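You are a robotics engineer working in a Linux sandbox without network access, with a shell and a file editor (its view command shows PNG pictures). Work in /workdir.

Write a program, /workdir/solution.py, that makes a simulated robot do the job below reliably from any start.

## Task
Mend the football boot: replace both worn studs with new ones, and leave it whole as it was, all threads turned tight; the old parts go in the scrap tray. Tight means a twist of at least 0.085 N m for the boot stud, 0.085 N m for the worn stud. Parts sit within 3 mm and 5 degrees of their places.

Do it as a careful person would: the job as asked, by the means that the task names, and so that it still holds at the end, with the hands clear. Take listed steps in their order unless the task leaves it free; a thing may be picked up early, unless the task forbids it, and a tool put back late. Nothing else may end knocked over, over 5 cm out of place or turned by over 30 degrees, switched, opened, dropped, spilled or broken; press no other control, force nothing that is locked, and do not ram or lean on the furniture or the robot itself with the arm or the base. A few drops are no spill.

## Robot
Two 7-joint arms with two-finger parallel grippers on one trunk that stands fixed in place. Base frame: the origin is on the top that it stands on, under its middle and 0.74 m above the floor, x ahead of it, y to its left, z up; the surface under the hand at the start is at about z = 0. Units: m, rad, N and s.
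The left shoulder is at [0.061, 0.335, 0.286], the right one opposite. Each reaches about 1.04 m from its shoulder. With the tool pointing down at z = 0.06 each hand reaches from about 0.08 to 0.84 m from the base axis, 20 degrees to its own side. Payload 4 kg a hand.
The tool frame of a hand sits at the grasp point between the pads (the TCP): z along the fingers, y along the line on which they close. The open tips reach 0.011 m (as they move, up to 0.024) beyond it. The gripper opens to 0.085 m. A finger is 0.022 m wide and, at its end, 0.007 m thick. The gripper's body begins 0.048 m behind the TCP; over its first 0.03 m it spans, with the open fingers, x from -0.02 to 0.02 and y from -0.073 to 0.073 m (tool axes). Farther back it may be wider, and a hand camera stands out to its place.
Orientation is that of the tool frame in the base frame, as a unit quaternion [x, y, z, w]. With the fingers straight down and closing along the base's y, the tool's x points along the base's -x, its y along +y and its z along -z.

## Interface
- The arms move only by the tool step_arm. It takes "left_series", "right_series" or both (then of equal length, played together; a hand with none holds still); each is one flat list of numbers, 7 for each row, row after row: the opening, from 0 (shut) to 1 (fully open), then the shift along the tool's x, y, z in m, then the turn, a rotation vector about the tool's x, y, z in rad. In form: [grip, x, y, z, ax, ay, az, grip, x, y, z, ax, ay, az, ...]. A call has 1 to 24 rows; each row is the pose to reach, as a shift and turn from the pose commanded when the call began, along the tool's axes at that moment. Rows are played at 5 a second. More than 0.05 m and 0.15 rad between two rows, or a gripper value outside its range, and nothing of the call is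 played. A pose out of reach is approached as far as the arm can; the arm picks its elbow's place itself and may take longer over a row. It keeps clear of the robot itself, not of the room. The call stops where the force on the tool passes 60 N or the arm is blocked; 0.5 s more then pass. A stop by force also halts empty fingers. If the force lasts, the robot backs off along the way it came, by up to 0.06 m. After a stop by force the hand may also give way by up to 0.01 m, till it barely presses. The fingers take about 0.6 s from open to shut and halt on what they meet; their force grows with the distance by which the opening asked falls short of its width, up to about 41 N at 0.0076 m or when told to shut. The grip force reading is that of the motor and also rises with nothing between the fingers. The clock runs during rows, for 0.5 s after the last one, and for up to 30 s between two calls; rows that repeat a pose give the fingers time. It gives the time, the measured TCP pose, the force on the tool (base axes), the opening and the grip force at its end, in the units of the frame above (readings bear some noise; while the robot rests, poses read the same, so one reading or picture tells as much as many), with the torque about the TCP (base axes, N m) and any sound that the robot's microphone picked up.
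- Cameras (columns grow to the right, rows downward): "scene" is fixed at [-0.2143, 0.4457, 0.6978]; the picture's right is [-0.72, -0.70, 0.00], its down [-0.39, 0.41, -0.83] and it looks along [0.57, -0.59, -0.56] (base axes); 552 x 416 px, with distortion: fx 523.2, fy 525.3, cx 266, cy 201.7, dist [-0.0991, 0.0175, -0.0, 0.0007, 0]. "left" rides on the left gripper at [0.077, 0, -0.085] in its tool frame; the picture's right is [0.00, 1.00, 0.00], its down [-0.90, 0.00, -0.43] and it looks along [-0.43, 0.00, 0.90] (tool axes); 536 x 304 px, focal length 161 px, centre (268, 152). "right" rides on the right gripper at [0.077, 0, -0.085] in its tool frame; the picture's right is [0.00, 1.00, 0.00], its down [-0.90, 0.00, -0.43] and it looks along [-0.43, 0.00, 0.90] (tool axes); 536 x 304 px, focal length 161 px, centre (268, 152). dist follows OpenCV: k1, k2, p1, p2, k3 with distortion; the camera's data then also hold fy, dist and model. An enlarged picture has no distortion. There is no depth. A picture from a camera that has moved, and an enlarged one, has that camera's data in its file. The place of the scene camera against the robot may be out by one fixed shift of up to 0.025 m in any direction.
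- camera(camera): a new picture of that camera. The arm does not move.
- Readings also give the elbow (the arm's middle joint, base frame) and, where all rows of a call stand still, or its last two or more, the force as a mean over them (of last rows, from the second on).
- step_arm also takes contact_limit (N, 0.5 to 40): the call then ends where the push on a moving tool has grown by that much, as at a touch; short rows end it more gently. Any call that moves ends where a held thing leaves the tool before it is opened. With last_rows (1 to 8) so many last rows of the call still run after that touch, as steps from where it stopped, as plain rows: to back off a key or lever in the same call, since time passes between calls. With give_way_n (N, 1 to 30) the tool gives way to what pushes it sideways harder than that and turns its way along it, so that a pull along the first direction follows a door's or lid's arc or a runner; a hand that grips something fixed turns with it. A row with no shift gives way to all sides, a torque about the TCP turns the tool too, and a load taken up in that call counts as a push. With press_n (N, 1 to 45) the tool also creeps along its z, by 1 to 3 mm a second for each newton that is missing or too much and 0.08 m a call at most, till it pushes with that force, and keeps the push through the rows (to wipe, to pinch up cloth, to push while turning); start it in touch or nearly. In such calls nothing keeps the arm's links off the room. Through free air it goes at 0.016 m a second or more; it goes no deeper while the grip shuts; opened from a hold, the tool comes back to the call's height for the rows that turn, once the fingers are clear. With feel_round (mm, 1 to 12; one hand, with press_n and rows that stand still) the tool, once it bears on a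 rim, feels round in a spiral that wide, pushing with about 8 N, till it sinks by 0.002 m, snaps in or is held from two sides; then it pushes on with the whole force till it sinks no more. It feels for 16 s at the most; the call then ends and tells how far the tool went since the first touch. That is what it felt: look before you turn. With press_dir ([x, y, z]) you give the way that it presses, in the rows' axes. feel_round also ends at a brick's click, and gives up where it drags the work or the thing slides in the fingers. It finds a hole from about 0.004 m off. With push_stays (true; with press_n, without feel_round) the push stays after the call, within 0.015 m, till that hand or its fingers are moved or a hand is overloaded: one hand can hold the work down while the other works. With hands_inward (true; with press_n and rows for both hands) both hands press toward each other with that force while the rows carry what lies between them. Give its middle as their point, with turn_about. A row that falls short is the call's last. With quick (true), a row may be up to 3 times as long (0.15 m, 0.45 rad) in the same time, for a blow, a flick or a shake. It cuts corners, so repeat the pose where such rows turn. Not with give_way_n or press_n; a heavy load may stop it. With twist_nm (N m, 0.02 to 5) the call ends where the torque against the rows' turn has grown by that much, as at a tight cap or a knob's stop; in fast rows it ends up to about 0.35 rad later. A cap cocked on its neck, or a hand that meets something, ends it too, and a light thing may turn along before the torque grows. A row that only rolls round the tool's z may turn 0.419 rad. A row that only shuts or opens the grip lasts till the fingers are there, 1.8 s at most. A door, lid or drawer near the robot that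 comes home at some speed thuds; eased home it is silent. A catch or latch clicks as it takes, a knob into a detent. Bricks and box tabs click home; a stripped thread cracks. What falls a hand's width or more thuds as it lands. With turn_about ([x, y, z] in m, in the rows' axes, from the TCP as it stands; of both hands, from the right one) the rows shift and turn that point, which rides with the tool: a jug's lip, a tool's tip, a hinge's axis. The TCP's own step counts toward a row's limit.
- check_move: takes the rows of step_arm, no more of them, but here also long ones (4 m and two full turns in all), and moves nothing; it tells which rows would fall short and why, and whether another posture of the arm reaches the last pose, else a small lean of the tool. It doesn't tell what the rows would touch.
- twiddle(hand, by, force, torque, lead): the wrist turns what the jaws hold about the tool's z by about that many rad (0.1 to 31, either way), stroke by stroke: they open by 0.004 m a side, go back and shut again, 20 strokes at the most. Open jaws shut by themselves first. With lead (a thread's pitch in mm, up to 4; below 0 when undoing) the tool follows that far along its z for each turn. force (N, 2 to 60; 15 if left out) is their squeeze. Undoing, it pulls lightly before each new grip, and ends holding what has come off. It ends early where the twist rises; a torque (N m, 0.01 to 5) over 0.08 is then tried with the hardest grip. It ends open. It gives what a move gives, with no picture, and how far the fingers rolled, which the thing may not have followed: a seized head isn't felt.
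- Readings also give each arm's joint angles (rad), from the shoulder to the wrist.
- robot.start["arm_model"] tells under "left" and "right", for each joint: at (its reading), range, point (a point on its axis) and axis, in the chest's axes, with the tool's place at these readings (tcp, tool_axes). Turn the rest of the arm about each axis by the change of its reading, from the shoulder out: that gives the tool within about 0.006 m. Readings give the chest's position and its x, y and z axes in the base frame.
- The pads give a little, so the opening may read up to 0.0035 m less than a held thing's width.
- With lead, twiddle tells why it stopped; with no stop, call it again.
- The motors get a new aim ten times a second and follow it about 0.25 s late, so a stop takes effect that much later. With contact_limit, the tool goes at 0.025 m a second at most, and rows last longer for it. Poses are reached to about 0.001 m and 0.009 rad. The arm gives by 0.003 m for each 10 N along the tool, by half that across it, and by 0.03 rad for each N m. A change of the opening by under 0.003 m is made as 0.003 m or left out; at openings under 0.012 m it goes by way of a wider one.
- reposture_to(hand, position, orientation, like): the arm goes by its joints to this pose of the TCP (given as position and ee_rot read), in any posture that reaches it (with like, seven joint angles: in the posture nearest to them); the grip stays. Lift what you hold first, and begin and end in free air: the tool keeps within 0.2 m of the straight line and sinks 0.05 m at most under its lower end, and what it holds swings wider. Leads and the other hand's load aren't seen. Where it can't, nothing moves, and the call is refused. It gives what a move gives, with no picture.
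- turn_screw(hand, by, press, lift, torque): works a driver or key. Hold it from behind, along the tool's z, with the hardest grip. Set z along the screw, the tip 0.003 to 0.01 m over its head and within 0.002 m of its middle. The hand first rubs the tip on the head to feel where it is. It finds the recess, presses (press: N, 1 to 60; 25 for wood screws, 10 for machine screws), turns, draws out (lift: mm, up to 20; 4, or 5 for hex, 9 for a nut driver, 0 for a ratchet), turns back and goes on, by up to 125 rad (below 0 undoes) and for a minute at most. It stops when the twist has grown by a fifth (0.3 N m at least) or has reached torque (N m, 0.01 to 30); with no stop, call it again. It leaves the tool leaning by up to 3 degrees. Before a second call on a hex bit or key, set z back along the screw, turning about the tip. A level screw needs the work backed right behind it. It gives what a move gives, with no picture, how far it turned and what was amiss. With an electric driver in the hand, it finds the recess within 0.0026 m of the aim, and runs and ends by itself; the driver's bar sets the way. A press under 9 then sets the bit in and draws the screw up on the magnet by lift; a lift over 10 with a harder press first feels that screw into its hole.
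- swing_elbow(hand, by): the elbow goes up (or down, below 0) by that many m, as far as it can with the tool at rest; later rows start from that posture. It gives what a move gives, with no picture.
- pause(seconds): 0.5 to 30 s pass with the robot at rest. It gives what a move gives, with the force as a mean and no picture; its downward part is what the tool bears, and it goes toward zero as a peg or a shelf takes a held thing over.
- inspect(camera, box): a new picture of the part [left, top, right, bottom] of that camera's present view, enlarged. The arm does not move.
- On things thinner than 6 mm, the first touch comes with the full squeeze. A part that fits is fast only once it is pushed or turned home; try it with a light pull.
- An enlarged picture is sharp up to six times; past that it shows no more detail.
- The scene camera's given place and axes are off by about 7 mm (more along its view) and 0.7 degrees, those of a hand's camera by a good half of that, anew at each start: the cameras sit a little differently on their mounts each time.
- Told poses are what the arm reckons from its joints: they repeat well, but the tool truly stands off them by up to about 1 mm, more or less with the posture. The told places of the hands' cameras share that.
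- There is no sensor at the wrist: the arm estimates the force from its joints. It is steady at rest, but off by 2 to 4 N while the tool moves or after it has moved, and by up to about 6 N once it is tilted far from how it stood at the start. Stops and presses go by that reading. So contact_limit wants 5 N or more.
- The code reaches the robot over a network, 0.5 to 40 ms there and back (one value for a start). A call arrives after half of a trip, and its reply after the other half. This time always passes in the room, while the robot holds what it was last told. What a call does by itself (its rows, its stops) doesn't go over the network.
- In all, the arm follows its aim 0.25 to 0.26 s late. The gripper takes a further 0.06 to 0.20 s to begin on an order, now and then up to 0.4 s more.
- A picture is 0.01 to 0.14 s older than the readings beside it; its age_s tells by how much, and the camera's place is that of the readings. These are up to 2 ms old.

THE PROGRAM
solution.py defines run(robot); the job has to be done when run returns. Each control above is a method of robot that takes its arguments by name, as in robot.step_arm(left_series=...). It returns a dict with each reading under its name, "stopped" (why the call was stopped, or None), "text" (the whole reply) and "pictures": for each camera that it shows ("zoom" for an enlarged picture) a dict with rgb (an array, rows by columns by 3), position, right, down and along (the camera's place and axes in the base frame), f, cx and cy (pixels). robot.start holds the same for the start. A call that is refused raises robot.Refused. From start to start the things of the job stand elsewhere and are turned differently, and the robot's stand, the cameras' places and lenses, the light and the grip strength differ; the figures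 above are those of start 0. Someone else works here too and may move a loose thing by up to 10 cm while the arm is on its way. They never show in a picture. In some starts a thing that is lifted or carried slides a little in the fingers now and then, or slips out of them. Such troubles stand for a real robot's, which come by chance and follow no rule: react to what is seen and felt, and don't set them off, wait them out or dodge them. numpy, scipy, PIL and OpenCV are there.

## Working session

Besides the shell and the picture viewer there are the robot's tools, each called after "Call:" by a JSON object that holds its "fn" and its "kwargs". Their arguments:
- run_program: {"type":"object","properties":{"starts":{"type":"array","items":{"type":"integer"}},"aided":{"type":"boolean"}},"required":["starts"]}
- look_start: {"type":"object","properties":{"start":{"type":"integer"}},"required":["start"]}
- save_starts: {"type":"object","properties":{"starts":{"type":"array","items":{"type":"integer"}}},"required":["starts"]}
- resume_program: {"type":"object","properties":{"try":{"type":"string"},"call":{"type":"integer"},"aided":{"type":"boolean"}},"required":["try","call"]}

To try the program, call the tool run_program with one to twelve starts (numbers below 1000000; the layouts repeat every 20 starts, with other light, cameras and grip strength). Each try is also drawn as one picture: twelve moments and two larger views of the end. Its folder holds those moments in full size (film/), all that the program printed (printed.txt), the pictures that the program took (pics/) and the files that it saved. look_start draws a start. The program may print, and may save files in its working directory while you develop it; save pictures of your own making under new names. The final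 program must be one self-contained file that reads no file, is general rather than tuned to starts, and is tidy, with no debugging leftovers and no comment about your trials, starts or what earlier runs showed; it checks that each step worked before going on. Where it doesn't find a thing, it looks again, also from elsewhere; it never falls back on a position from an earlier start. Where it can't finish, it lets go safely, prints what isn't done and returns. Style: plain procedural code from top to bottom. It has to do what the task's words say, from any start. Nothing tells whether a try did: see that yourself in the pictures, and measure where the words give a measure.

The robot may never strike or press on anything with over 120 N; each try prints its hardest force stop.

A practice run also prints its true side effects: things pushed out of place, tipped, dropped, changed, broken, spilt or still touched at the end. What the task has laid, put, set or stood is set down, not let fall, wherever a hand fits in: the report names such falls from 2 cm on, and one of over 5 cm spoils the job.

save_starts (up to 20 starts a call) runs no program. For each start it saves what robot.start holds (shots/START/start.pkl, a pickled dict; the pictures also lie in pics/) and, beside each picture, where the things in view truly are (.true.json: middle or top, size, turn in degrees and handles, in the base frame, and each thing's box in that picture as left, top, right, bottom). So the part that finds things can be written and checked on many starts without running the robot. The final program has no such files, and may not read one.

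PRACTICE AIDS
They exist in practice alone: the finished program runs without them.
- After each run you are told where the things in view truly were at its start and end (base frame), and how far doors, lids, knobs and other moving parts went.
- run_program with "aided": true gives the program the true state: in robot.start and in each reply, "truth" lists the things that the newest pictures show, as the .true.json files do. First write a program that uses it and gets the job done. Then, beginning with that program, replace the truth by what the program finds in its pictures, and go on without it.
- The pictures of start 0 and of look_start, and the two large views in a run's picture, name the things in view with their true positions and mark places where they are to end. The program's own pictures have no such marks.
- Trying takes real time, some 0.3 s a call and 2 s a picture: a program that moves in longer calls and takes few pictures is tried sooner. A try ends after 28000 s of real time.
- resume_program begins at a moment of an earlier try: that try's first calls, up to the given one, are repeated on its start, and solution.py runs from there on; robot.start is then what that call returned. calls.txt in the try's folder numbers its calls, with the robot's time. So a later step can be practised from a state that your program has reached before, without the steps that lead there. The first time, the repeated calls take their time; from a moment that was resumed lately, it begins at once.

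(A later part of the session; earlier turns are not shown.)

```bash
cd /workdir/my && wc -l main.py && sed -n 1,330p main.py
```

```text
895 main.py
"""Mend the football boot: the worn studs go into the scrap tray and new ones are screwed in.

The left arm is parked; the right arm and its hand camera do the work. Lengths are in m, angles in
rad, poses are 4 x 4 matrices in the base frame, and the bench is the level z = 0.
"""
import itertools

import cv2
import numpy as np
from scipy.optimize import least_squares, minimize
from scipy.spatial.transform import Rotation

UP = np.array([0.0, 0.0, 1.0])

# A stud is a pin, a hexagon and a cone: (from, to, radius, radius, sides) along its axis, from the hexagon's middle.
PIN, HEXAGON = (-0.0087, -0.004, 0.002, 0.002, 12), (-0.004, 0.004, 0.0092, 0.0092, 6)
STUD_PARTS = {"new": (PIN, HEXAGON, (0.004, 0.0134, 0.008, 0.0046, 18)), "worn": (PIN, HEXAGON, (0.004, 0.008, 0.008, 0.0065, 18))}
LYING, SEATED, STARTED = 0.008, 0.128, 0.132  # heights of the hexagon's middle
LEANS = np.radians([0, 12, -54, -90, 90])  # how far the pin points up in the ways that a stud can rest
PROPPED = np.radians(-50)  # set down like this, a stud rests on its pin and can be taken along its axis
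PITCH_MM, TIGHT_NM = 0.8, 0.17

# Solids are upright prisms in their thing's own axes: (x, y, half length, half width, corner radius, bottom, top).
SOLE = [(-0.001, -0.090, 0.046, 0.048, 0.045, 0.068, 0.118), (0.001, -0.045, 0.049, 0.060, 0.048, 0.050, 0.118),
        (0, 0.050, 0.039, 0.089, 0.036, 0.040, 0.118)]
STAND = [(0, 0.066, 0.054, 0.075, 0, 0, 0.016), (0, 0.078, 0.025, 0.025, 0.025, 0, 0.05)]
BOLTS = [(x, y) for x in (-0.042, 0.042) for y in (0.003, 0.127)]
SOCKETS = [(-0.019, 0.104), (0.0195, 0.104), (-0.028, -0.028), (0.033, -0.028), (-0.029, -0.081), (0.029, -0.081)]
TRAY = [(0, 0, 0.065, 0.05, 0.01, 0, 0.004)]
TRAY_WALLS = [(x, 0, 0.002, 0.05, 0, 0, 0.028) for x in (-0.063, 0.063)] + [(0, y, 0.065, 0.002, 0, 0, 0.028) for y in (-0.048, 0.048)]
HOLDER = [(0, 0, 0.03, 0.06, 0, 0, 0.022)]
CHART = [(0, 0, 0.21, 0.097 - 0.0155 * i, 0, 0, 0.0445 * (i + 1)) for i in range(6)]
UNSEEN = [(0.6, 0, 0.35, 0.5, 0, 0, 0.27)]
ROOM = [(0, 0, 2, 2, 0, -1, 0), (0, 1.02, 2, 0.5, 0, 0, 1), (0, -1.05, 2, 0.5, 0, 0, 0.2), (1.05, 0, 0.5, 2, 0, 0, 0.09), (1.18, 0, 0.5, 2, 0, 0, 1.5),
        (0, 0, 0.055, 0.055, 0.055, 0, 0.1), (-0.02, 0, 0.103, 0.03, 0, 0.075, 0.105), (-0.015, 0, 0.035, 0.025, 0.02, 0.1, 0.2),
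        (-0.055, 0, 0.05, 0.025, 0.02, 0.2, 0.6), (0.06, -0.33, 0.055, 0.055, 0.055, 0, 0.34), (0.06, 0.33, 0.055, 0.055, 0.055, 0, 0.34)]
PARKED = {"left": (0.04, 0.33, 0.08, 0.07, 0.06, 0, 0.8), "right": (0.04, -0.33, 0.08, 0.07, 0.06, 0, 0.8)}
OTHER = {"left": "right", "right": "left"}
PARKING = [0, -0.2, 0, 0.9, 0, 0.9]
BENCH = (0.0, -0.46), (0.78, 0.46)

# Tints are (log red/green, log blue/green, log green), each less that of the bench's paint: (lowest, highest).
WHITE, RED = ((0.1, 0.12, 0), (0.32, 0.4, 3)), ((0.7, -1, -3), (3, 1, 3))
BROWN, PAINT = ((0.28, -0.25, -3), (0.62, 0.12, 3)), ((-0.12, -0.1, -3), (0.12, 0.1, 3))
STUD_TINTS = {"new": (0.2, 0.27), "worn": (0.46, 0.02)}
# Each thing: the solids that give its outline, the height of that outline, its tint, and its further solids.
THINGS = {"boot": (SOLE, 0.118, WHITE, STAND), "tray": (TRAY, 0.028, RED, TRAY_WALLS),
          "holder": (HOLDER, 0.022, BROWN, []), "chart": (CHART, 0, WHITE, [])}

# The hand as balls (x, y, z, radius) in the tool's axes; the y of a finger's balls counts from its pad.
FINGER = [(side * (0.011 - radius), radius, z, radius) for side in (-1, 0, 1)
          for z, radius in ((0.0205, 0.0035), (0.014, 0.004), (0.005, 0.006), (-0.005, 0.007), (-0.016, 0.007))]
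HAND = [(0, side * y, z, 0.016) for side in (-1, 1) for y, z in ((0.028, -0.03), (0.04, -0.048), (0.052, -0.068))] + [
    (0, 0, -0.066, 0.024), (-0.04, 0, -0.097, 0.021), (-0.04, 0, -0.115, 0.021), (0.083, 0, -0.1, 0.027), (0.055, 0, -0.11, 0.02),
    (0.058, -0.022, -0.156, 0.032), (0.058, 0.022, -0.156, 0.032)] + [(0, 0, -z, 0.044) for z in np.arange(0.11, 0.32, 0.04)]
FINGERTIP = np.array([0, 0, 0.024])
TIP_CORNERS = np.array([(x, y, 0.024, 1) for x in (-0.011, 0.011) for y in (-0.016, 0.016)])
CAMERA = np.array([0.077, 0, -0.085])
WIDE, AJAR, SHUT = 0.085, 0.028, 0.0
RANGE_MARGIN = np.array([0.1, 0.05, 0.1, 0.03, 0.15, 0.05, 0.15])
STAND_OFF = np.linspace(0.1, 0, 5)

# Poses from which the bench is surveyed: (TCP, heading and tilt in degrees).
LOOKOUTS = [((0.23, -0.08, 0.34), 180, -5), ((0.25, 0.10, 0.34), 100, -8), ((0.37, -0.06, 0.34), 0, -10), ((0.28, -0.27, 0.34), -80, -5)]
OTHER_LOOKOUTS = [((0.20, -0.20, 0.32), 160, -10), ((0.27, 0.18, 0.32), 130, 0), ((0.40, 0.04, 0.33), 20, 0), ((0.36, -0.33, 0.32), -55, -12)]

known = {}


class Stuck(Exception):
    """The job cannot go on."""


# ---------------------------------------------------------------- poses and the arm's model

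def pose_of(position, axes):
    pose = np.zeros(axes.shape[:-2] + (4, 4))
    pose[..., :3, :3], pose[..., :3, 3], pose[..., 3, 3] = axes, position, 1
    return pose


def tool_at(point, offset, heading, tilt):
    """Poses that bring offset (tool axes) to point, with the camera's side at heading and the fingers tilted that way."""
    heading, tilt = np.broadcast_arrays(heading, tilt)
    angles = np.column_stack([heading.ravel(), np.full(heading.size, np.pi), tilt.ravel()])
    axes = Rotation.from_euler("ZXY", angles).as_matrix().reshape(heading.shape + (3, 3))
    return pose_of(point - (axes @ np.asarray(offset)[..., None])[..., 0], axes)


def raised(pose, height):
    return pose_of(pose[..., :3, 3] + height * UP, pose[..., :3, :3])


def backed(pose, distance):
    return pose_of(pose[..., :3, 3] - distance * pose[..., :3, 2], pose[..., :3, :3])


def approach(poses):
    return np.stack([backed(poses, distance) for distance in STAND_OFF], -3)


def stud_at(middle, heading, lean=0):
    """Poses of a stud whose pin points towards heading, and upwards by lean."""
    heading, lean = np.broadcast_arrays(heading, lean)
    angles = np.column_stack([heading.ravel(), -lean.ravel() - np.pi / 2])
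    return pose_of(middle, Rotation.from_euler("ZY", angles).as_matrix().reshape(heading.shape + (3, 3)))


def combinations(*choices):
    return [np.array(column) for column in zip(*itertools.product(*choices))]


def wrapped(angle):
    return (angle + np.pi) % (2 * np.pi) - np.pi


def arm_model():
    return known["robot"].start["arm_model"][known["hand"]]


def forward(joints):
    """The points and axes of the seven joints, and the tool's pose, for each row of joint angles."""
    model = arm_model()
    turn, shift = np.tile(np.eye(3), (len(joints), 1, 1)), np.array(known["robot"].start["chest position"])
    points, axes = [], []
    for angle, rest, point, axis in zip(np.transpose(joints), model["at"], model["point"], model["axis"]):
        points.append(turn @ point + shift)
        axes.append(turn @ axis)
        turn = turn @ Rotation.from_rotvec(np.outer(angle - rest, axis)).as_matrix()
        shift = points[-1] - turn @ point
    return np.stack(points, 1), np.stack(axes, 1), pose_of(turn @ model["tcp"] + shift, turn @ np.transpose(model["tool_axes"]))


def inverse(poses, joints, rounds, elbow_up=False):
    """Joint angles near the given ones for these poses, and whether each pose is reached within the joints' ranges."""
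    for _ in range(rounds):
        points, axes, tool = forward(joints)
        turn = Rotation.from_matrix(poses[:, :3, :3] @ tool[:, :3, :3].transpose(0, 2, 1)).as_rotvec()
        error = np.hstack([poses[:, :3, 3] - tool[:, :3, 3], 0.3 * turn])
        effect = np.concatenate([np.cross(axes, tool[:, None, :3, 3] - points), 0.3 * axes], 2)
        effect[:, 2] *= not elbow_up
        step = (effect @ np.linalg.solve(effect.transpose(0, 2, 1) @ effect + 1e-4 * np.eye(6), error[..., None]))[..., 0]
        joints = joints + step / np.maximum(1, 2 * abs(step).max(1, keepdims=True))
    low, high = np.transpose(arm_model()["range"]) + [RANGE_MARGIN, -RANGE_MARGIN]
    joints = wrapped(joints)
    reached = (abs(error).max(1) < 0.001) & ((joints > low) & (joints < high)).all(1)
    return np.clip(joints, low, high), reached


# ---------------------------------------------------------------- room to move

def outside(solid, place, points):
    """Distance in plan from points to a solid of a thing that stands at place (x, y, heading); below 0 inside."""
    x, y, half_x, half_y, corner = solid[:5]
    dx, dy, cos, sin = points[..., 0] - place[0], points[..., 1] - place[1], np.cos(place[2]), np.sin(place[2])
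    u, v = abs(cos * dx + sin * dy - x) - half_x + corner, abs(cos * dy - sin * dx - y) - half_y + corner
    return np.hypot(np.maximum(u, 0), np.maximum(v, 0)) + np.minimum(np.maximum(u, v), 0) - corner


def distance_to_things(points, above=-1.0, target=None):
    """Distance from points to the nearest solid that is higher than above; a stud at target does not count."""
    solids = [(solid, (0, 0, 0)) for solid in ROOM + [PARKED[OTHER[known["hand"]]]] + ([] if "chart" in known["places"] else UNSEEN)]
    for name, place in known["places"].items():
        solids += [(solid, place) for solid in THINGS[name][0] + THINGS[name][3]]
    for x, y, z in known["sockets"] + [stud[:3, 3] for studs in known["loose"].values() for stud in studs]:
        if target is None or np.hypot(x - target[0], y - target[1]) > 0.012:
            solids.append(((x, y, 0.01, 0.01, 0.01, z - 0.008, z + 0.012), (0, 0, 0)))
    nearest = np.full(points.shape[:-1], 1.0)
    for solid, place in solids:
        if solid[6] > above:
            over = np.maximum(solid[5] - points[..., 2], points[..., 2] - solid[6])
            nearest = np.minimum(nearest, np.hypot(np.maximum(outside(solid, place, points), 0), np.maximum(over, 0)))
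    return nearest


def room(joints, gap=AJAR, target=None):
    """The least distance from the arm to anything, for each row of joint angles.

    With a target, the stud there does not count, and the fingers may come near what it rests on.
    """
    points, _, tool = forward(joints)
    fingers = np.array([(x, side * (gap / 2 + y), z, radius) for x, y, z, radius in FINGER for side in (-1, 1)])
    share = np.linspace(0, 1, 6)[:, None]
    least = distance_to_things(points[:, 3:4] * (1 - share) + points[:, 5:6] * share).min(1) - 0.052
    for balls, above in ((fingers, -1 if target is None else target[2] - 0.007), (np.array(HAND), -1)):
        middles = balls[:, :3] @ tool[:, :3, :3].transpose(0, 2, 1) + tool[:, None, :3, 3]
        least = np.minimum(least, (distance_to_things(middles, above, target) - balls[:, 3]).min(1))
    return least


def in_sight(eyes, point):
    line = np.linspace(point, eyes, 100)
    return distance_to_things(line, point[2] - 0.007, point).min(0) > 0.005


def rate(paths, target, gap=AJAR):
    """For each tool path: the arm's room along it (-1 if out of reach) and the joint angles for its first pose."""
    wrist = backed(paths[:, 0], 0.31)[:, :3, 3] - arm_model()["point"][0]
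    joints = np.tile([0, 0.4, 0, 1.7, 0, 1.0, 0], (len(paths), 1))
    joints[:, 0] = np.arctan2(wrist[:, 1], wrist[:, 0])
    joints = inverse(paths[:, 0], joints, 20, elbow_up=True)[0]
    flipped = joints * [1, 1, 1, 1, 1, -1, 1] + [0, 0, 0, 0, np.pi, 0, np.pi]
    paths = np.concatenate([paths, paths])
    first, reached = inverse(paths[:, 0], np.concatenate([joints, flipped]), 5, elbow_up=True)
    least, joints = np.where(reached, 1.0, -1), first.copy()
    for poses in paths.transpose(1, 0, 2, 3):
        live = least > -0.01
        if live.any():
            joints[live], reached = inverse(poses[live], joints[live], 5)
            least[live] = np.minimum(least[live], np.where(reached, room(joints[live], gap, target), -1))
    merit = (np.minimum(least, 0.015) - 0.001 * abs(first[:, 4])).reshape(2, -1)
    chosen = merit.argmax(0) * merit.shape[1] + np.arange(merit.shape[1])
    return least[chosen], first[chosen]


def route(start, goal):
    """Joint angles to pass through from start to goal, lifting the arm at either end as needed, or None."""
    def lifts(joints):
        tool = forward([joints])[2][0]
        straight = inverse(np.array([raised(tool, height) for height in (0.08, 0.16, 0.26)]), np.tile(joints, (3, 1)), 10)[0]
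        return [joints, *straight, *(joints - [0, back, 0, bend, 0, 0, 0] for back, bend in ((0.3, 0), (0.6, 0), (0.7, -0.3)))]

    def free(a, b):
        line = np.linspace(a, b, 2 + int(abs(b - a).max() / 0.04))
        from_ends = np.minimum(abs(line - start).max(1), abs(line - goal).max(1))
        return (room(line, gap) > np.minimum(0.025, tightest - 0.002 + 0.05 * from_ends)).all()

    gap = read("finger_gap")
    tightest = room([start, goal], gap).min()
    ways = [[start, a, b, goal] for a in lifts(start) for b in lifts(goal)]
    for way in sorted(ways, key=lambda way: sum(step + 0.2 for step in abs(np.diff(way, axis=0)).max(1) if step > 0)):
        if all(free(a, b) for a, b in zip(way, way[1:])):
            return way
    return None


# ---------------------------------------------------------------- moving

def act(control, **arguments):
    known["reading"] = getattr(known["robot"], control)(**arguments)
    return known["reading"]


def read(name, reply=None):
    """A reading of the working hand."""
    return np.array((reply or known["reading"])[known["hand"] + "_" + name])


def tool_pose(reply=None):
    return pose_of(read("position", reply), Rotation.from_quat(read("ee_rot", reply)).as_matrix())


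def play(rows, **limits):
    """Plays rows of shifts and turns at the present opening; tells why they stopped short, or None."""
    series = [float(value) for row in rows for value in (known["gap"] / WIDE, *row)]
    return act("step_arm", **{known["hand"] + "_series": series}, **limits)["stopped"]


def move(pose, step=0.02, **limits):
    """Moves the tool straight to pose; tells why it stopped short, or None."""
    change = np.linalg.inv(tool_pose()) @ pose
    change = np.concatenate([change[:3, 3], Rotation.from_matrix(change[:3, :3]).as_rotvec()])
    rows = int(np.clip(np.ceil(max(np.linalg.norm(change[:3]) / step, np.linalg.norm(change[3:]) / 0.08)), 1, 24))
    return play([change * row / rows for row in range(1, rows + 1)], **limits)


def set_gap(gap):
    if gap != known["gap"]:
        known["gap"] = gap
        play(np.zeros((3, 6)))


def holding():
    return known["gap"] == SHUT and 0.009 < read("finger_gap") < 0.025


def swing(joints):
    """Moves the arm by its joints, in halves where the robot refuses the whole way; tells why it stopped short, or None."""
    pose, now = forward([joints])[2][0], read("joint angles")
    try:
        return act("reposture_to", hand=known["hand"], position=pose[:3, 3].tolist(),
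                   orientation=Rotation.from_matrix(pose[:3, :3]).as_quat().tolist(), like=np.asarray(joints).tolist())["stopped"]
    except known["robot"].Refused:
        return "refused" if abs(joints - now).max() < 0.2 else swing((now + joints) / 2) or swing(joints)


def travel(goal):
    """Takes the arm to these joint angles by a free way; tells whether it got there."""
    for _ in range(3):
        way = route(read("joint angles"), goal)
        if way is None:
            return False
        stages = [stage for a, b in zip(way, way[1:]) for stage in np.linspace(a, b, 1 + int(np.ceil(abs(b - a)[:6].max())))[1:]]
        if not any(swing(stage) for stage in stages):
            return True
        move(raised(tool_pose(), 0.03), contact_limit=15)
    return False


def go_to_best(paths, target, wish=0.0, least_room=0.001, gap=AJAR):
    """Travels to the start of the roomiest and nearest of these paths; gives its index, or None."""
    space, joints = rate(paths, target, gap)
    way = abs(joints - read("joint angles")).max(1)
    merit = np.minimum(space, 0.015) + 3 * np.minimum(space - 0.004, 0) - 0.001 * way + wish
    for index in [index for index in np.argsort(-merit) if space[index] >= least_room][:6]:
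        if travel(joints[index]):
            return index
    return None


# ---------------------------------------------------------------- seeing

def camera_pose(view):
    told = np.column_stack([view["right"], view["down"], view["along"]])
    mount = known["mounts"][known["hand"]]
    return view["position"] + told @ mount[:3], told @ Rotation.from_rotvec(mount[3:]).as_matrix()


def project(view, points):
    place, axes = camera_pose(view)
    seen = (points - place) @ axes
    return view["f"] * seen[..., :2] / np.maximum(seen[..., 2:], 1e-3) + [view["cx"] - 0.5, view["cy"] - 0.5]


def sample(view, image, points):
    return cv2.remap(image, np.float32(project(view, points)), None, cv2.INTER_LINEAR, borderValue=(np.nan,) * 4)


def level_grid(low, high, step, height):
    x, y = np.meshgrid(np.arange(low[0], high[0], step), np.arange(low[1], high[1], step), indexing="ij")
```

```bash
cd /workdir/my && sed -n 330,640p main.py
```

```text
    x, y = np.meshgrid(np.arange(low[0], high[0], step), np.arange(low[1], high[1], step), indexing="ij")
    return np.dstack([x, y, np.full_like(x, height)])


def tinted(tints, limits):
    return ((tints > limits[0]) & (tints < limits[1])).all(-1)


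def with_tints(view):
    red, green, blue = np.log(cv2.GaussianBlur(np.float32(view["rgb"]), (0, 0), 0.7) + 4).transpose(2, 0, 1)
    tints = np.dstack([red - green, blue - green, green])
    paint = (red - green < -0.06) & (blue - green < -0.15)
    usual = np.median(tints[paint] if paint.any() else tints.reshape(-1, 3), 0)
    usual[:2] = known.setdefault("paint", usual[:2].copy())
    return dict(view, tints=tints - usual)


def picture():
    return with_tints(known["robot"].camera(camera=known["hand"])["pictures"][known["hand"]])


def close_up(point):
    """An enlarged picture round a point, or None if the camera does not face it."""
    start, hand = known["robot"].start, known["hand"]
    u, v = project(start["pictures"][hand], (tool_pose(start) @ np.linalg.inv(tool_pose()) @ [*point, 1])[:3])
    height, width = start["pictures"][hand]["rgb"].shape[:2]
    if not (8 < u < width - 8 and 8 < v < height - 8):
        return None
    left, top = int(np.clip(u - 53, 0, width - 106)), int(np.clip(v - 30, 0, height - 60))
    return with_tints(known["robot"].inspect(camera=hand, box=[left, top, left + 106, top + 60])["pictures"]["zoom"])


def calibrate(views):
    """Finds how the camera sits on its mount from the outlines of the open fingers, which are dark in every view."""
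    light = np.log(cv2.GaussianBlur(np.max([view["rgb"] for view in views], 0).mean(2, dtype=np.float32), (0, 0), 0.6) + 1)
    rim = np.linspace([(0.009, 0.044, 0.0085), (0.005, 0.043, 0.011), (-0.011, 0.043, 0.003)],
                      [(0.009, 0.049, 0.0085), (-0.005, 0.043, 0.011), (-0.011, 0.043, -0.022)], 10)
    outward = np.array([(0.0004, 0, 0.0006), (0, -0.0007, 0), (0, -0.0007, 0)])
    tool = tool_pose()
    inner, outer = (np.concatenate([side, side * [1, -1, 1]]) @ tool[:3, :3].T + tool[:3, 3] for side in (rim - outward, rim + outward))

    def contrast(mount):
        known["mounts"][known["hand"]] = np.insert(mount, 3, [0, 0])
        return np.mean(sample(views[-1], light, inner) - sample(views[-1], light, outer))

    shifts = np.arange(-0.012, 0.0121, 0.001)
    rough = min(itertools.product(shifts, shifts, shifts[::3], [0]), key=contrast)
    contrast(minimize(contrast, rough, method="Powell", options={"direc": np.diag([0.001, 0.001, 0.001, 0.01])}).x)


def find_thing(views, name):
    """The place (x, y, heading) where the thing's outline best parts its tint from the bench's paint, or None."""
    solids, height, tint, _ = THINGS[name]
    grid = level_grid(*BENCH, 0.002, height)
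    tints = np.array([sample(view, view["tints"], grid) for view in views])
    evidence = cv2.GaussianBlur(np.float32(np.where(tinted(tints, PAINT).any(0), -1, tinted(tints, tint).any(0))), (0, 0), 2)
    size = 0.002 * int(max(np.hypot(abs(solid[0]) + solid[2], abs(solid[1]) + solid[3]) for solid in solids) / 0.002 + 8)
    patch = level_grid((-size, -size), (size + 0.001, size + 0.001), 0.002, 0)
    best, place = 0.7, None
    for heading in np.radians(np.arange(0, 360 if name == "boot" else 180, 1.5)):
        distance = np.min([outside(solid, (0, 0, heading), patch) for solid in solids], 0)
        inner, ring = distance <= 0, (distance > 0) & (distance < 0.012)
        score = cv2.filter2D(evidence, -1, np.float32(inner / inner.sum() - 0.5 * ring / ring.sum()), borderType=cv2.BORDER_CONSTANT)
        if score.max() > best:
            best, place = score.max(), np.array([*grid.reshape(-1, 3)[score.argmax(), :2], heading])
    return place


def on_thing(name, x, y, height):
    place = known["places"][name]
    return Rotation.from_euler("z", place[2]).apply([x, y, height]) + [place[0], place[1], 0]


def stud_edges(parts, eye):
    """Points and directions of the edges of a stud that show from the direction eye, all in the stud's axes."""
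    lines = []
    for low, high, low_radius, high_radius, sides in parts:
        angle = np.arange(sides) * 2 * np.pi / sides
        ring = np.column_stack([np.cos(angle), np.sin(angle), np.zeros(sides)])
        foot, top = ring * low_radius + low * UP, ring * high_radius + high * UP
        faces = np.cross(np.roll(foot, -1, 0) - foot, top - foot) @ eye > 0
        lengthwise = faces | np.roll(faces, 1) if sides == 6 else faces ^ np.roll(faces, 1)
        lines += zip(foot[lengthwise], top[lengthwise])
        for corners, end_shows in ((foot, eye[2] < 0), (top, eye[2] > 0)):
            if sides == 6 or abs(corners[0, 2]) > HEXAGON[1]:
                lines += zip(corners[faces | end_shows], np.roll(corners, -1, 0)[faces | end_shows])
    counts = [max(1, round(np.linalg.norm(b - a) / 0.0013)) for a, b in lines]
    points, directions = np.array([(a + (b - a) * (i + 0.5) / count, b - a) for (a, b), count in zip(lines, counts)
                                   for i in range(count)]).transpose(1, 0, 2)
    rays = points[:, None] + np.arange(0.001, 0.02, 0.001)[:, None] * eye
    radius = np.max([np.interp(rays[..., 2], part[:2], part[2:4], 0, 0) * np.cos(np.pi / part[4]) for part in parts], 0)
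    shown = (np.hypot(rays[..., 0], rays[..., 1]) > radius - 0.0002).all(1)
    return points[shown], directions[shown]


def fit_stud(view, kind, near, attitudes, axis):
    """The pose of a stud, level with the point near, whose edges best follow those in the view, and how well (0 to 1).

    Poses along the expected axis are favoured.
    """
    eye = camera_pose(view)[0] - near
    for step, spread in ((0.001, 0.01), (0.0003, 0.0016)):
        blur = max(0.8, 0.5 * step * view["f"] / np.linalg.norm(eye))
        down, across = np.gradient(cv2.GaussianBlur(view["tints"] * np.float32([1.5, 2.5, 1]), (0, 0), blur) * blur, axis=(0, 1))
        field = np.dstack([(across ** 2 - down ** 2).sum(2), (2 * across * down).sum(2)])
        field /= (across ** 2 + down ** 2).sum(2, keepdims=True) + 0.02 ** 2
        middles = level_grid(near[:2] - spread, near[:2] + spread, step, near[2]).reshape(-1, 3)
        scores = []
        for axes in attitudes:
            points, directions = (part @ axes.T for part in stud_edges(STUD_PARTS[kind], eye @ axes / np.linalg.norm(eye)))
            du, dv = (project(view, near + points + 0.1 * directions) - project(view, near + points)).T
            wanted = np.column_stack([dv ** 2 - du ** 2, -2 * du * dv]) / (du ** 2 + dv ** 2 + 1e-9)[:, None]
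            scores.append((np.nan_to_num(sample(view, field, middles[:, None] + points)) * wanted).sum(2).mean(1))
        scores = scores + np.where(attitudes[:, :, 2] @ axis > 0.9, 0.08, -0.05 * abs(attitudes[:, 2, 2]))[:, None]
        attitude, middle = np.unravel_index(scores.argmax(), scores.shape)
        near, axes = middles[middle], attitudes[attitude]
        attitudes = Rotation.from_euler("z", np.arange(-8, 9, 2)[:, None], degrees=True).as_matrix() @ axes
    return pose_of(near, axes), scores.max()


def likeness(tints, kind):
    """How well these tints suit a stud of this kind, from 0 to 1."""
    return np.exp(-((tints[..., :2] - STUD_TINTS[kind]) ** 2).sum(-1) / 0.2 ** 2)


def likeness_at(view, point, kind):
    tints = sample(view, view["tints"], point + level_grid((-0.004, -0.004), (0.0041, 0.0041), 0.001, 0.004))
    return np.nan_to_num(likeness(tints, kind)).mean()


def stud_in(view, point, kind, axis):
    """The pose of a stud of this kind that shows in the view at about this point, or None."""
    upright = point[2] >= SEATED
    attitudes = combinations(np.radians(np.arange(0, 60 if upright else 360, 10)), [-np.pi / 2] if upright else LEANS)
    stud, score = fit_stud(view, kind, point, stud_at(point, *attitudes)[:, :3, :3], axis)
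    return stud if score > 0.42 and likeness_at(view, stud[:3, 3], kind) > 0.45 else None


def stud_near(point, kind, axis=(0, 0, 0)):
    """Looks closely for a stud of this kind at about this point, expected along this axis; gives its pose, or None."""
    view = close_up(point)
    return view and stud_in(view, point, kind, axis)


def refine_mount(socket, kind):
    """Views the stud in a socket from three sides, near and far, and corrects the camera's mount till the views agree."""
    headings, stations = np.radians(np.arange(0, 360, 20)), ((0, 0.2), (0, 0.05), (np.pi / 2, 0.05), (np.pi, 0.05), (np.pi, 0.2))
    paths = np.stack([tool_at(socket + lift * UP, FINGERTIP, headings + turn, 0) for turn, lift in stations], 1)
    best = go_to_best(paths, None, least_room=0.01)
    sightings, mount = [], known["mounts"][known["hand"]]
    for pose in paths[best] if best is not None else []:
        move(pose, 0.04)
        view = close_up(socket)
        stud = view and stud_in(view, socket, kind, UP)
        if stud is not None:
            sightings.append((view, project(view, stud[:3, 3]), np.linalg.norm(view["position"] - socket) / view["f"]))

    def misfit(change):
        known["mounts"][known["hand"]] = mount + [*change[:2], 0, *change[2:4], 0]
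        errors = [(project(view, socket + [*change[4:], 0]) - pixel) * scale for view, pixel, scale in sightings]
        return np.concatenate([*errors, change * [0.1, 0.1, 0.02, 0.02, 0.01, 0.01]])

    misfit(least_squares(lambda change: 1000 * misfit(change / 1000), np.zeros(6), loss="soft_l1").x / 1000)


def stud_spots(view, kind, highest):
    """Points where something small and tinted like a stud rests on the bench or on a top up to highest, the plainest first."""
    grid = level_grid(*BENCH, 0.002, LYING)
    for name, place in known["places"].items():
        for solid in THINGS[name][0] + THINGS[name][3]:
            if solid[6] < highest:
                grid[..., 2] = np.maximum(grid[..., 2], (outside(solid, place, grid) < 0) * solid[6] + LYING)
    tints = np.nan_to_num(sample(view, view["tints"], grid))
    around = (cv2.medianBlur(np.uint8(np.clip(tints * 80 + 128, 0, 255)), 21) - 128.0) / 80
    tints = cv2.GaussianBlur(tints, (0, 0), 1.5)
    plain = cv2.GaussianBlur(np.linalg.norm((tints - around) * [1, 2, 0.3], axis=2) * likeness(tints, kind), (0, 0), 1.5)
    peaks = (plain == cv2.dilate(plain, np.ones((7, 7)))) & (plain > 0.08)
    spots = grid[peaks][np.argsort(-plain[peaks])]
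    fixed = known["sockets"] + [on_thing("boot", x, y, 0.024) for x, y in BOLTS]
    return [spot for spot in spots if in_sight(camera_pose(view)[0], spot) and not near_any(spot, fixed)]


def near_any(point, others):
    return any(np.linalg.norm(point - other) < 0.012 for other in others)


def note_studs(view, kind, highest=0.025):
    """Adds the loose studs of this kind that show from here to the known ones."""
    for spot in stud_spots(view, kind, highest)[:5]:
        middles = [stud[:3, 3] for stud in known["loose"][kind]]
        stud = None if near_any(spot, middles) else stud_near(spot, kind)
        if stud is not None and not near_any(stud[:3, 3], middles):
            known["loose"][kind].append(stud)


def note_things(views, names):
    for name in names:
        place = find_thing(views, name)
        if place is not None:
            known["places"][name] = place


def survey(lookouts, kind=None, highest=0.025):
    """Looks over the bench from all round and notes where the things stand and where studs of this kind lie."""
    set_gap(SHUT if holding() else WIDE)
    if kind:
        known["loose"][kind] = []
    views = []
    for point, heading, tilt in lookouts:
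        if go_to_best(tool_at(point, np.zeros(3), np.radians([[heading]]), np.radians(tilt)), None) is not None:
            views.append(picture())
            if kind:
                note_studs(views[-1], kind, highest)
    if not views:
        raise Stuck("the arm finds no way to look over the bench")
    if known["hand"] not in known["mounts"]:
        calibrate(views)
    note_things(views, ("tray", "holder", "chart") if known["sockets"] else THINGS)
    return views


def in_tray(stud):
    return outside(TRAY[0], known["places"]["tray"], stud[:3, 3]) < 0


def scrapped():
    return sum(map(in_tray, known["loose"]["worn"]))


def tray_stays(view):
    """Whether the view shows the tray where it was last seen; else its new place is found."""
    place = find_thing([view], "tray")
    if place is not None and np.linalg.norm(place[:2] - known["places"]["tray"][:2]) < 0.012:
        return True
    survey(LOOKOUTS, "worn")
    return False


# ---------------------------------------------------------------- handling

def pointing(stud):
    """The heading of a loose stud's pin."""
    return np.arctan2(-stud[0, 1], stud[1, 1])


def in_line(held):
    """Whether a stud with this pose in the tool points its pin along the fingers, as it must to be fitted."""
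    return held[..., 2, 2] < -np.cos(np.radians(17))


def lowest_tip(poses):
    return (poses[..., 2, :] @ TIP_CORNERS.T).min(-1)


def grasps(stud, kind):
    """Tool poses that take a loose stud well past its middle, and how much room (m) each is worth."""
    turn, tilt, edge = combinations(np.radians(np.arange(0, 360, 10)), np.radians(np.arange(-50, 51, 5)), np.linspace(0.004, 0.018, 8))
    fitting = in_line(np.linalg.inv(tool_at(0, np.zeros(3), pointing(stud) + turn, tilt)) @ stud)
    across, askew, sloping = abs(np.sin(turn)), abs(np.sin(2 * turn)), abs(np.sin(tilt))
    depth = np.minimum(np.where(fitting, 0.003, 0.005 + 0.002 * across), (LYING - 0.001 - edge * sloping) / np.cos(tilt))
    offset = FINGERTIP - np.column_stack([np.where(tilt > 0, 1, -1) * (0.011 - edge), -0.0023 * np.sin(turn), depth])
    poses = tool_at(stud[:3, 3], offset, pointing(stud) + turn, tilt)
    wish = depth - 0.004 * across - 0.006 * askew - 0.002 * sloping - (0.2 + 0.4 * across) * abs(edge - 0.011)
    if kind == "new":
        propping = stud_at(LYING * UP, 0, PROPPED) @ np.linalg.inv(stud) @ poses
        wish += np.where(fitting, 0.03 - 0.02 * np.arccos(np.clip(-poses[:, :3, 2] @ stud[:3, 2], -1, 1)),
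                         0.012 * propping[:, 2, 2] ** 4 * (lowest_tip(propping) > 0) * (across < 0.4))
    wish -= 0.012 * (depth < 0.0029 + 0.006 * askew * sloping * ~fitting)
    return poses[depth > 0.0029], wish[depth > 0.0029]


def follow(grasp, stud, kind):
    """Looks at the stud again; gives the grasp moved along with it (None if it lies otherwise) and its pose (None if it is gone)."""
    seen = stud_near(stud[:3, 3], kind, stud[:3, 2]) if in_sight((tool_pose() @ [*CAMERA, 1])[:3], stud[:3, 3]) else stud
    if seen is None or seen[:3, 2] @ stud[:3, 2] < 0.9:
        return None, seen
    turn = wrapped(pointing(seen) - pointing(stud)) if abs(stud[2, 2]) < 0.9 else 0
    return stud_at(seen[:3, 3], turn) @ np.linalg.inv(stud_at(stud[:3, 3], 0)) @ grasp, seen


def pinch(grasp, stud):
    """Brings the open fingers round a stud and shuts them; keeps them shut and notes the hold only if it is a sound one."""
    if not move(backed(raised(grasp, 0.002), 0.004), 0.003, contact_limit=8):
        move(raised(grasp, -0.0005), 0.001, contact_limit=6)
    tool = tool_pose()
    if np.linalg.norm(tool[:3, 3] - grasp[:3, 3]) > 0.002:
        return
    set_gap(SHUT)
    if not holding() or tool_pose()[2, 3] - tool[2, 3] > 0.002:
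        return set_gap(AJAR)
    # The pads have turned the stud to lie along them or, where they stay wide apart, across.
    held = np.linalg.inv(tool) @ stud
    axis = held[:3, 2] * ([0, 1, 0] if read("finger_gap") > 0.0205 else [1, 0, 1])
    turn = Rotation.align_vectors([axis + 1e-9], [held[:3, 2]])[0].as_matrix()
    known["held"] = pose_of(held[:3, 3] * [1, 0, 1], turn @ held[:3, :3])


def take(stud, kind):
    """Tries to take a loose stud, along its axis if it can. Gives its pose if it is seen to lie there still, or None."""
    set_gap(AJAR)
    known["loose"][kind] = [other for other in known["loose"][kind] if not near_any(stud[:3, 3], [other[:3, 3]])]
    poses, wish = grasps(stud, kind)
    seen = in_sight((backed(poses, STAND_OFF[0]) @ [*CAMERA, 1])[:, :3], stud[:3, 3])
    failed = sum((abs(poses - pose) * [1, 1, 1, 20]).max((1, 2)) < 0.2 for pose in known["failed"])
    best = go_to_best(approach(poses), stud[:3, 3], wish + 0.006 * seen - 0.005 * failed, -0.004)
    grasp, stud = (None, None) if best is None else follow(poses[best], stud, kind)
    if grasp is None:
        return stud
    space = rate(approach(np.array([grasp, poses[best]])), stud[:3, 3])[0]
    if space[0] < min(0.004, space[1] - 0.0015):
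        return stud
```

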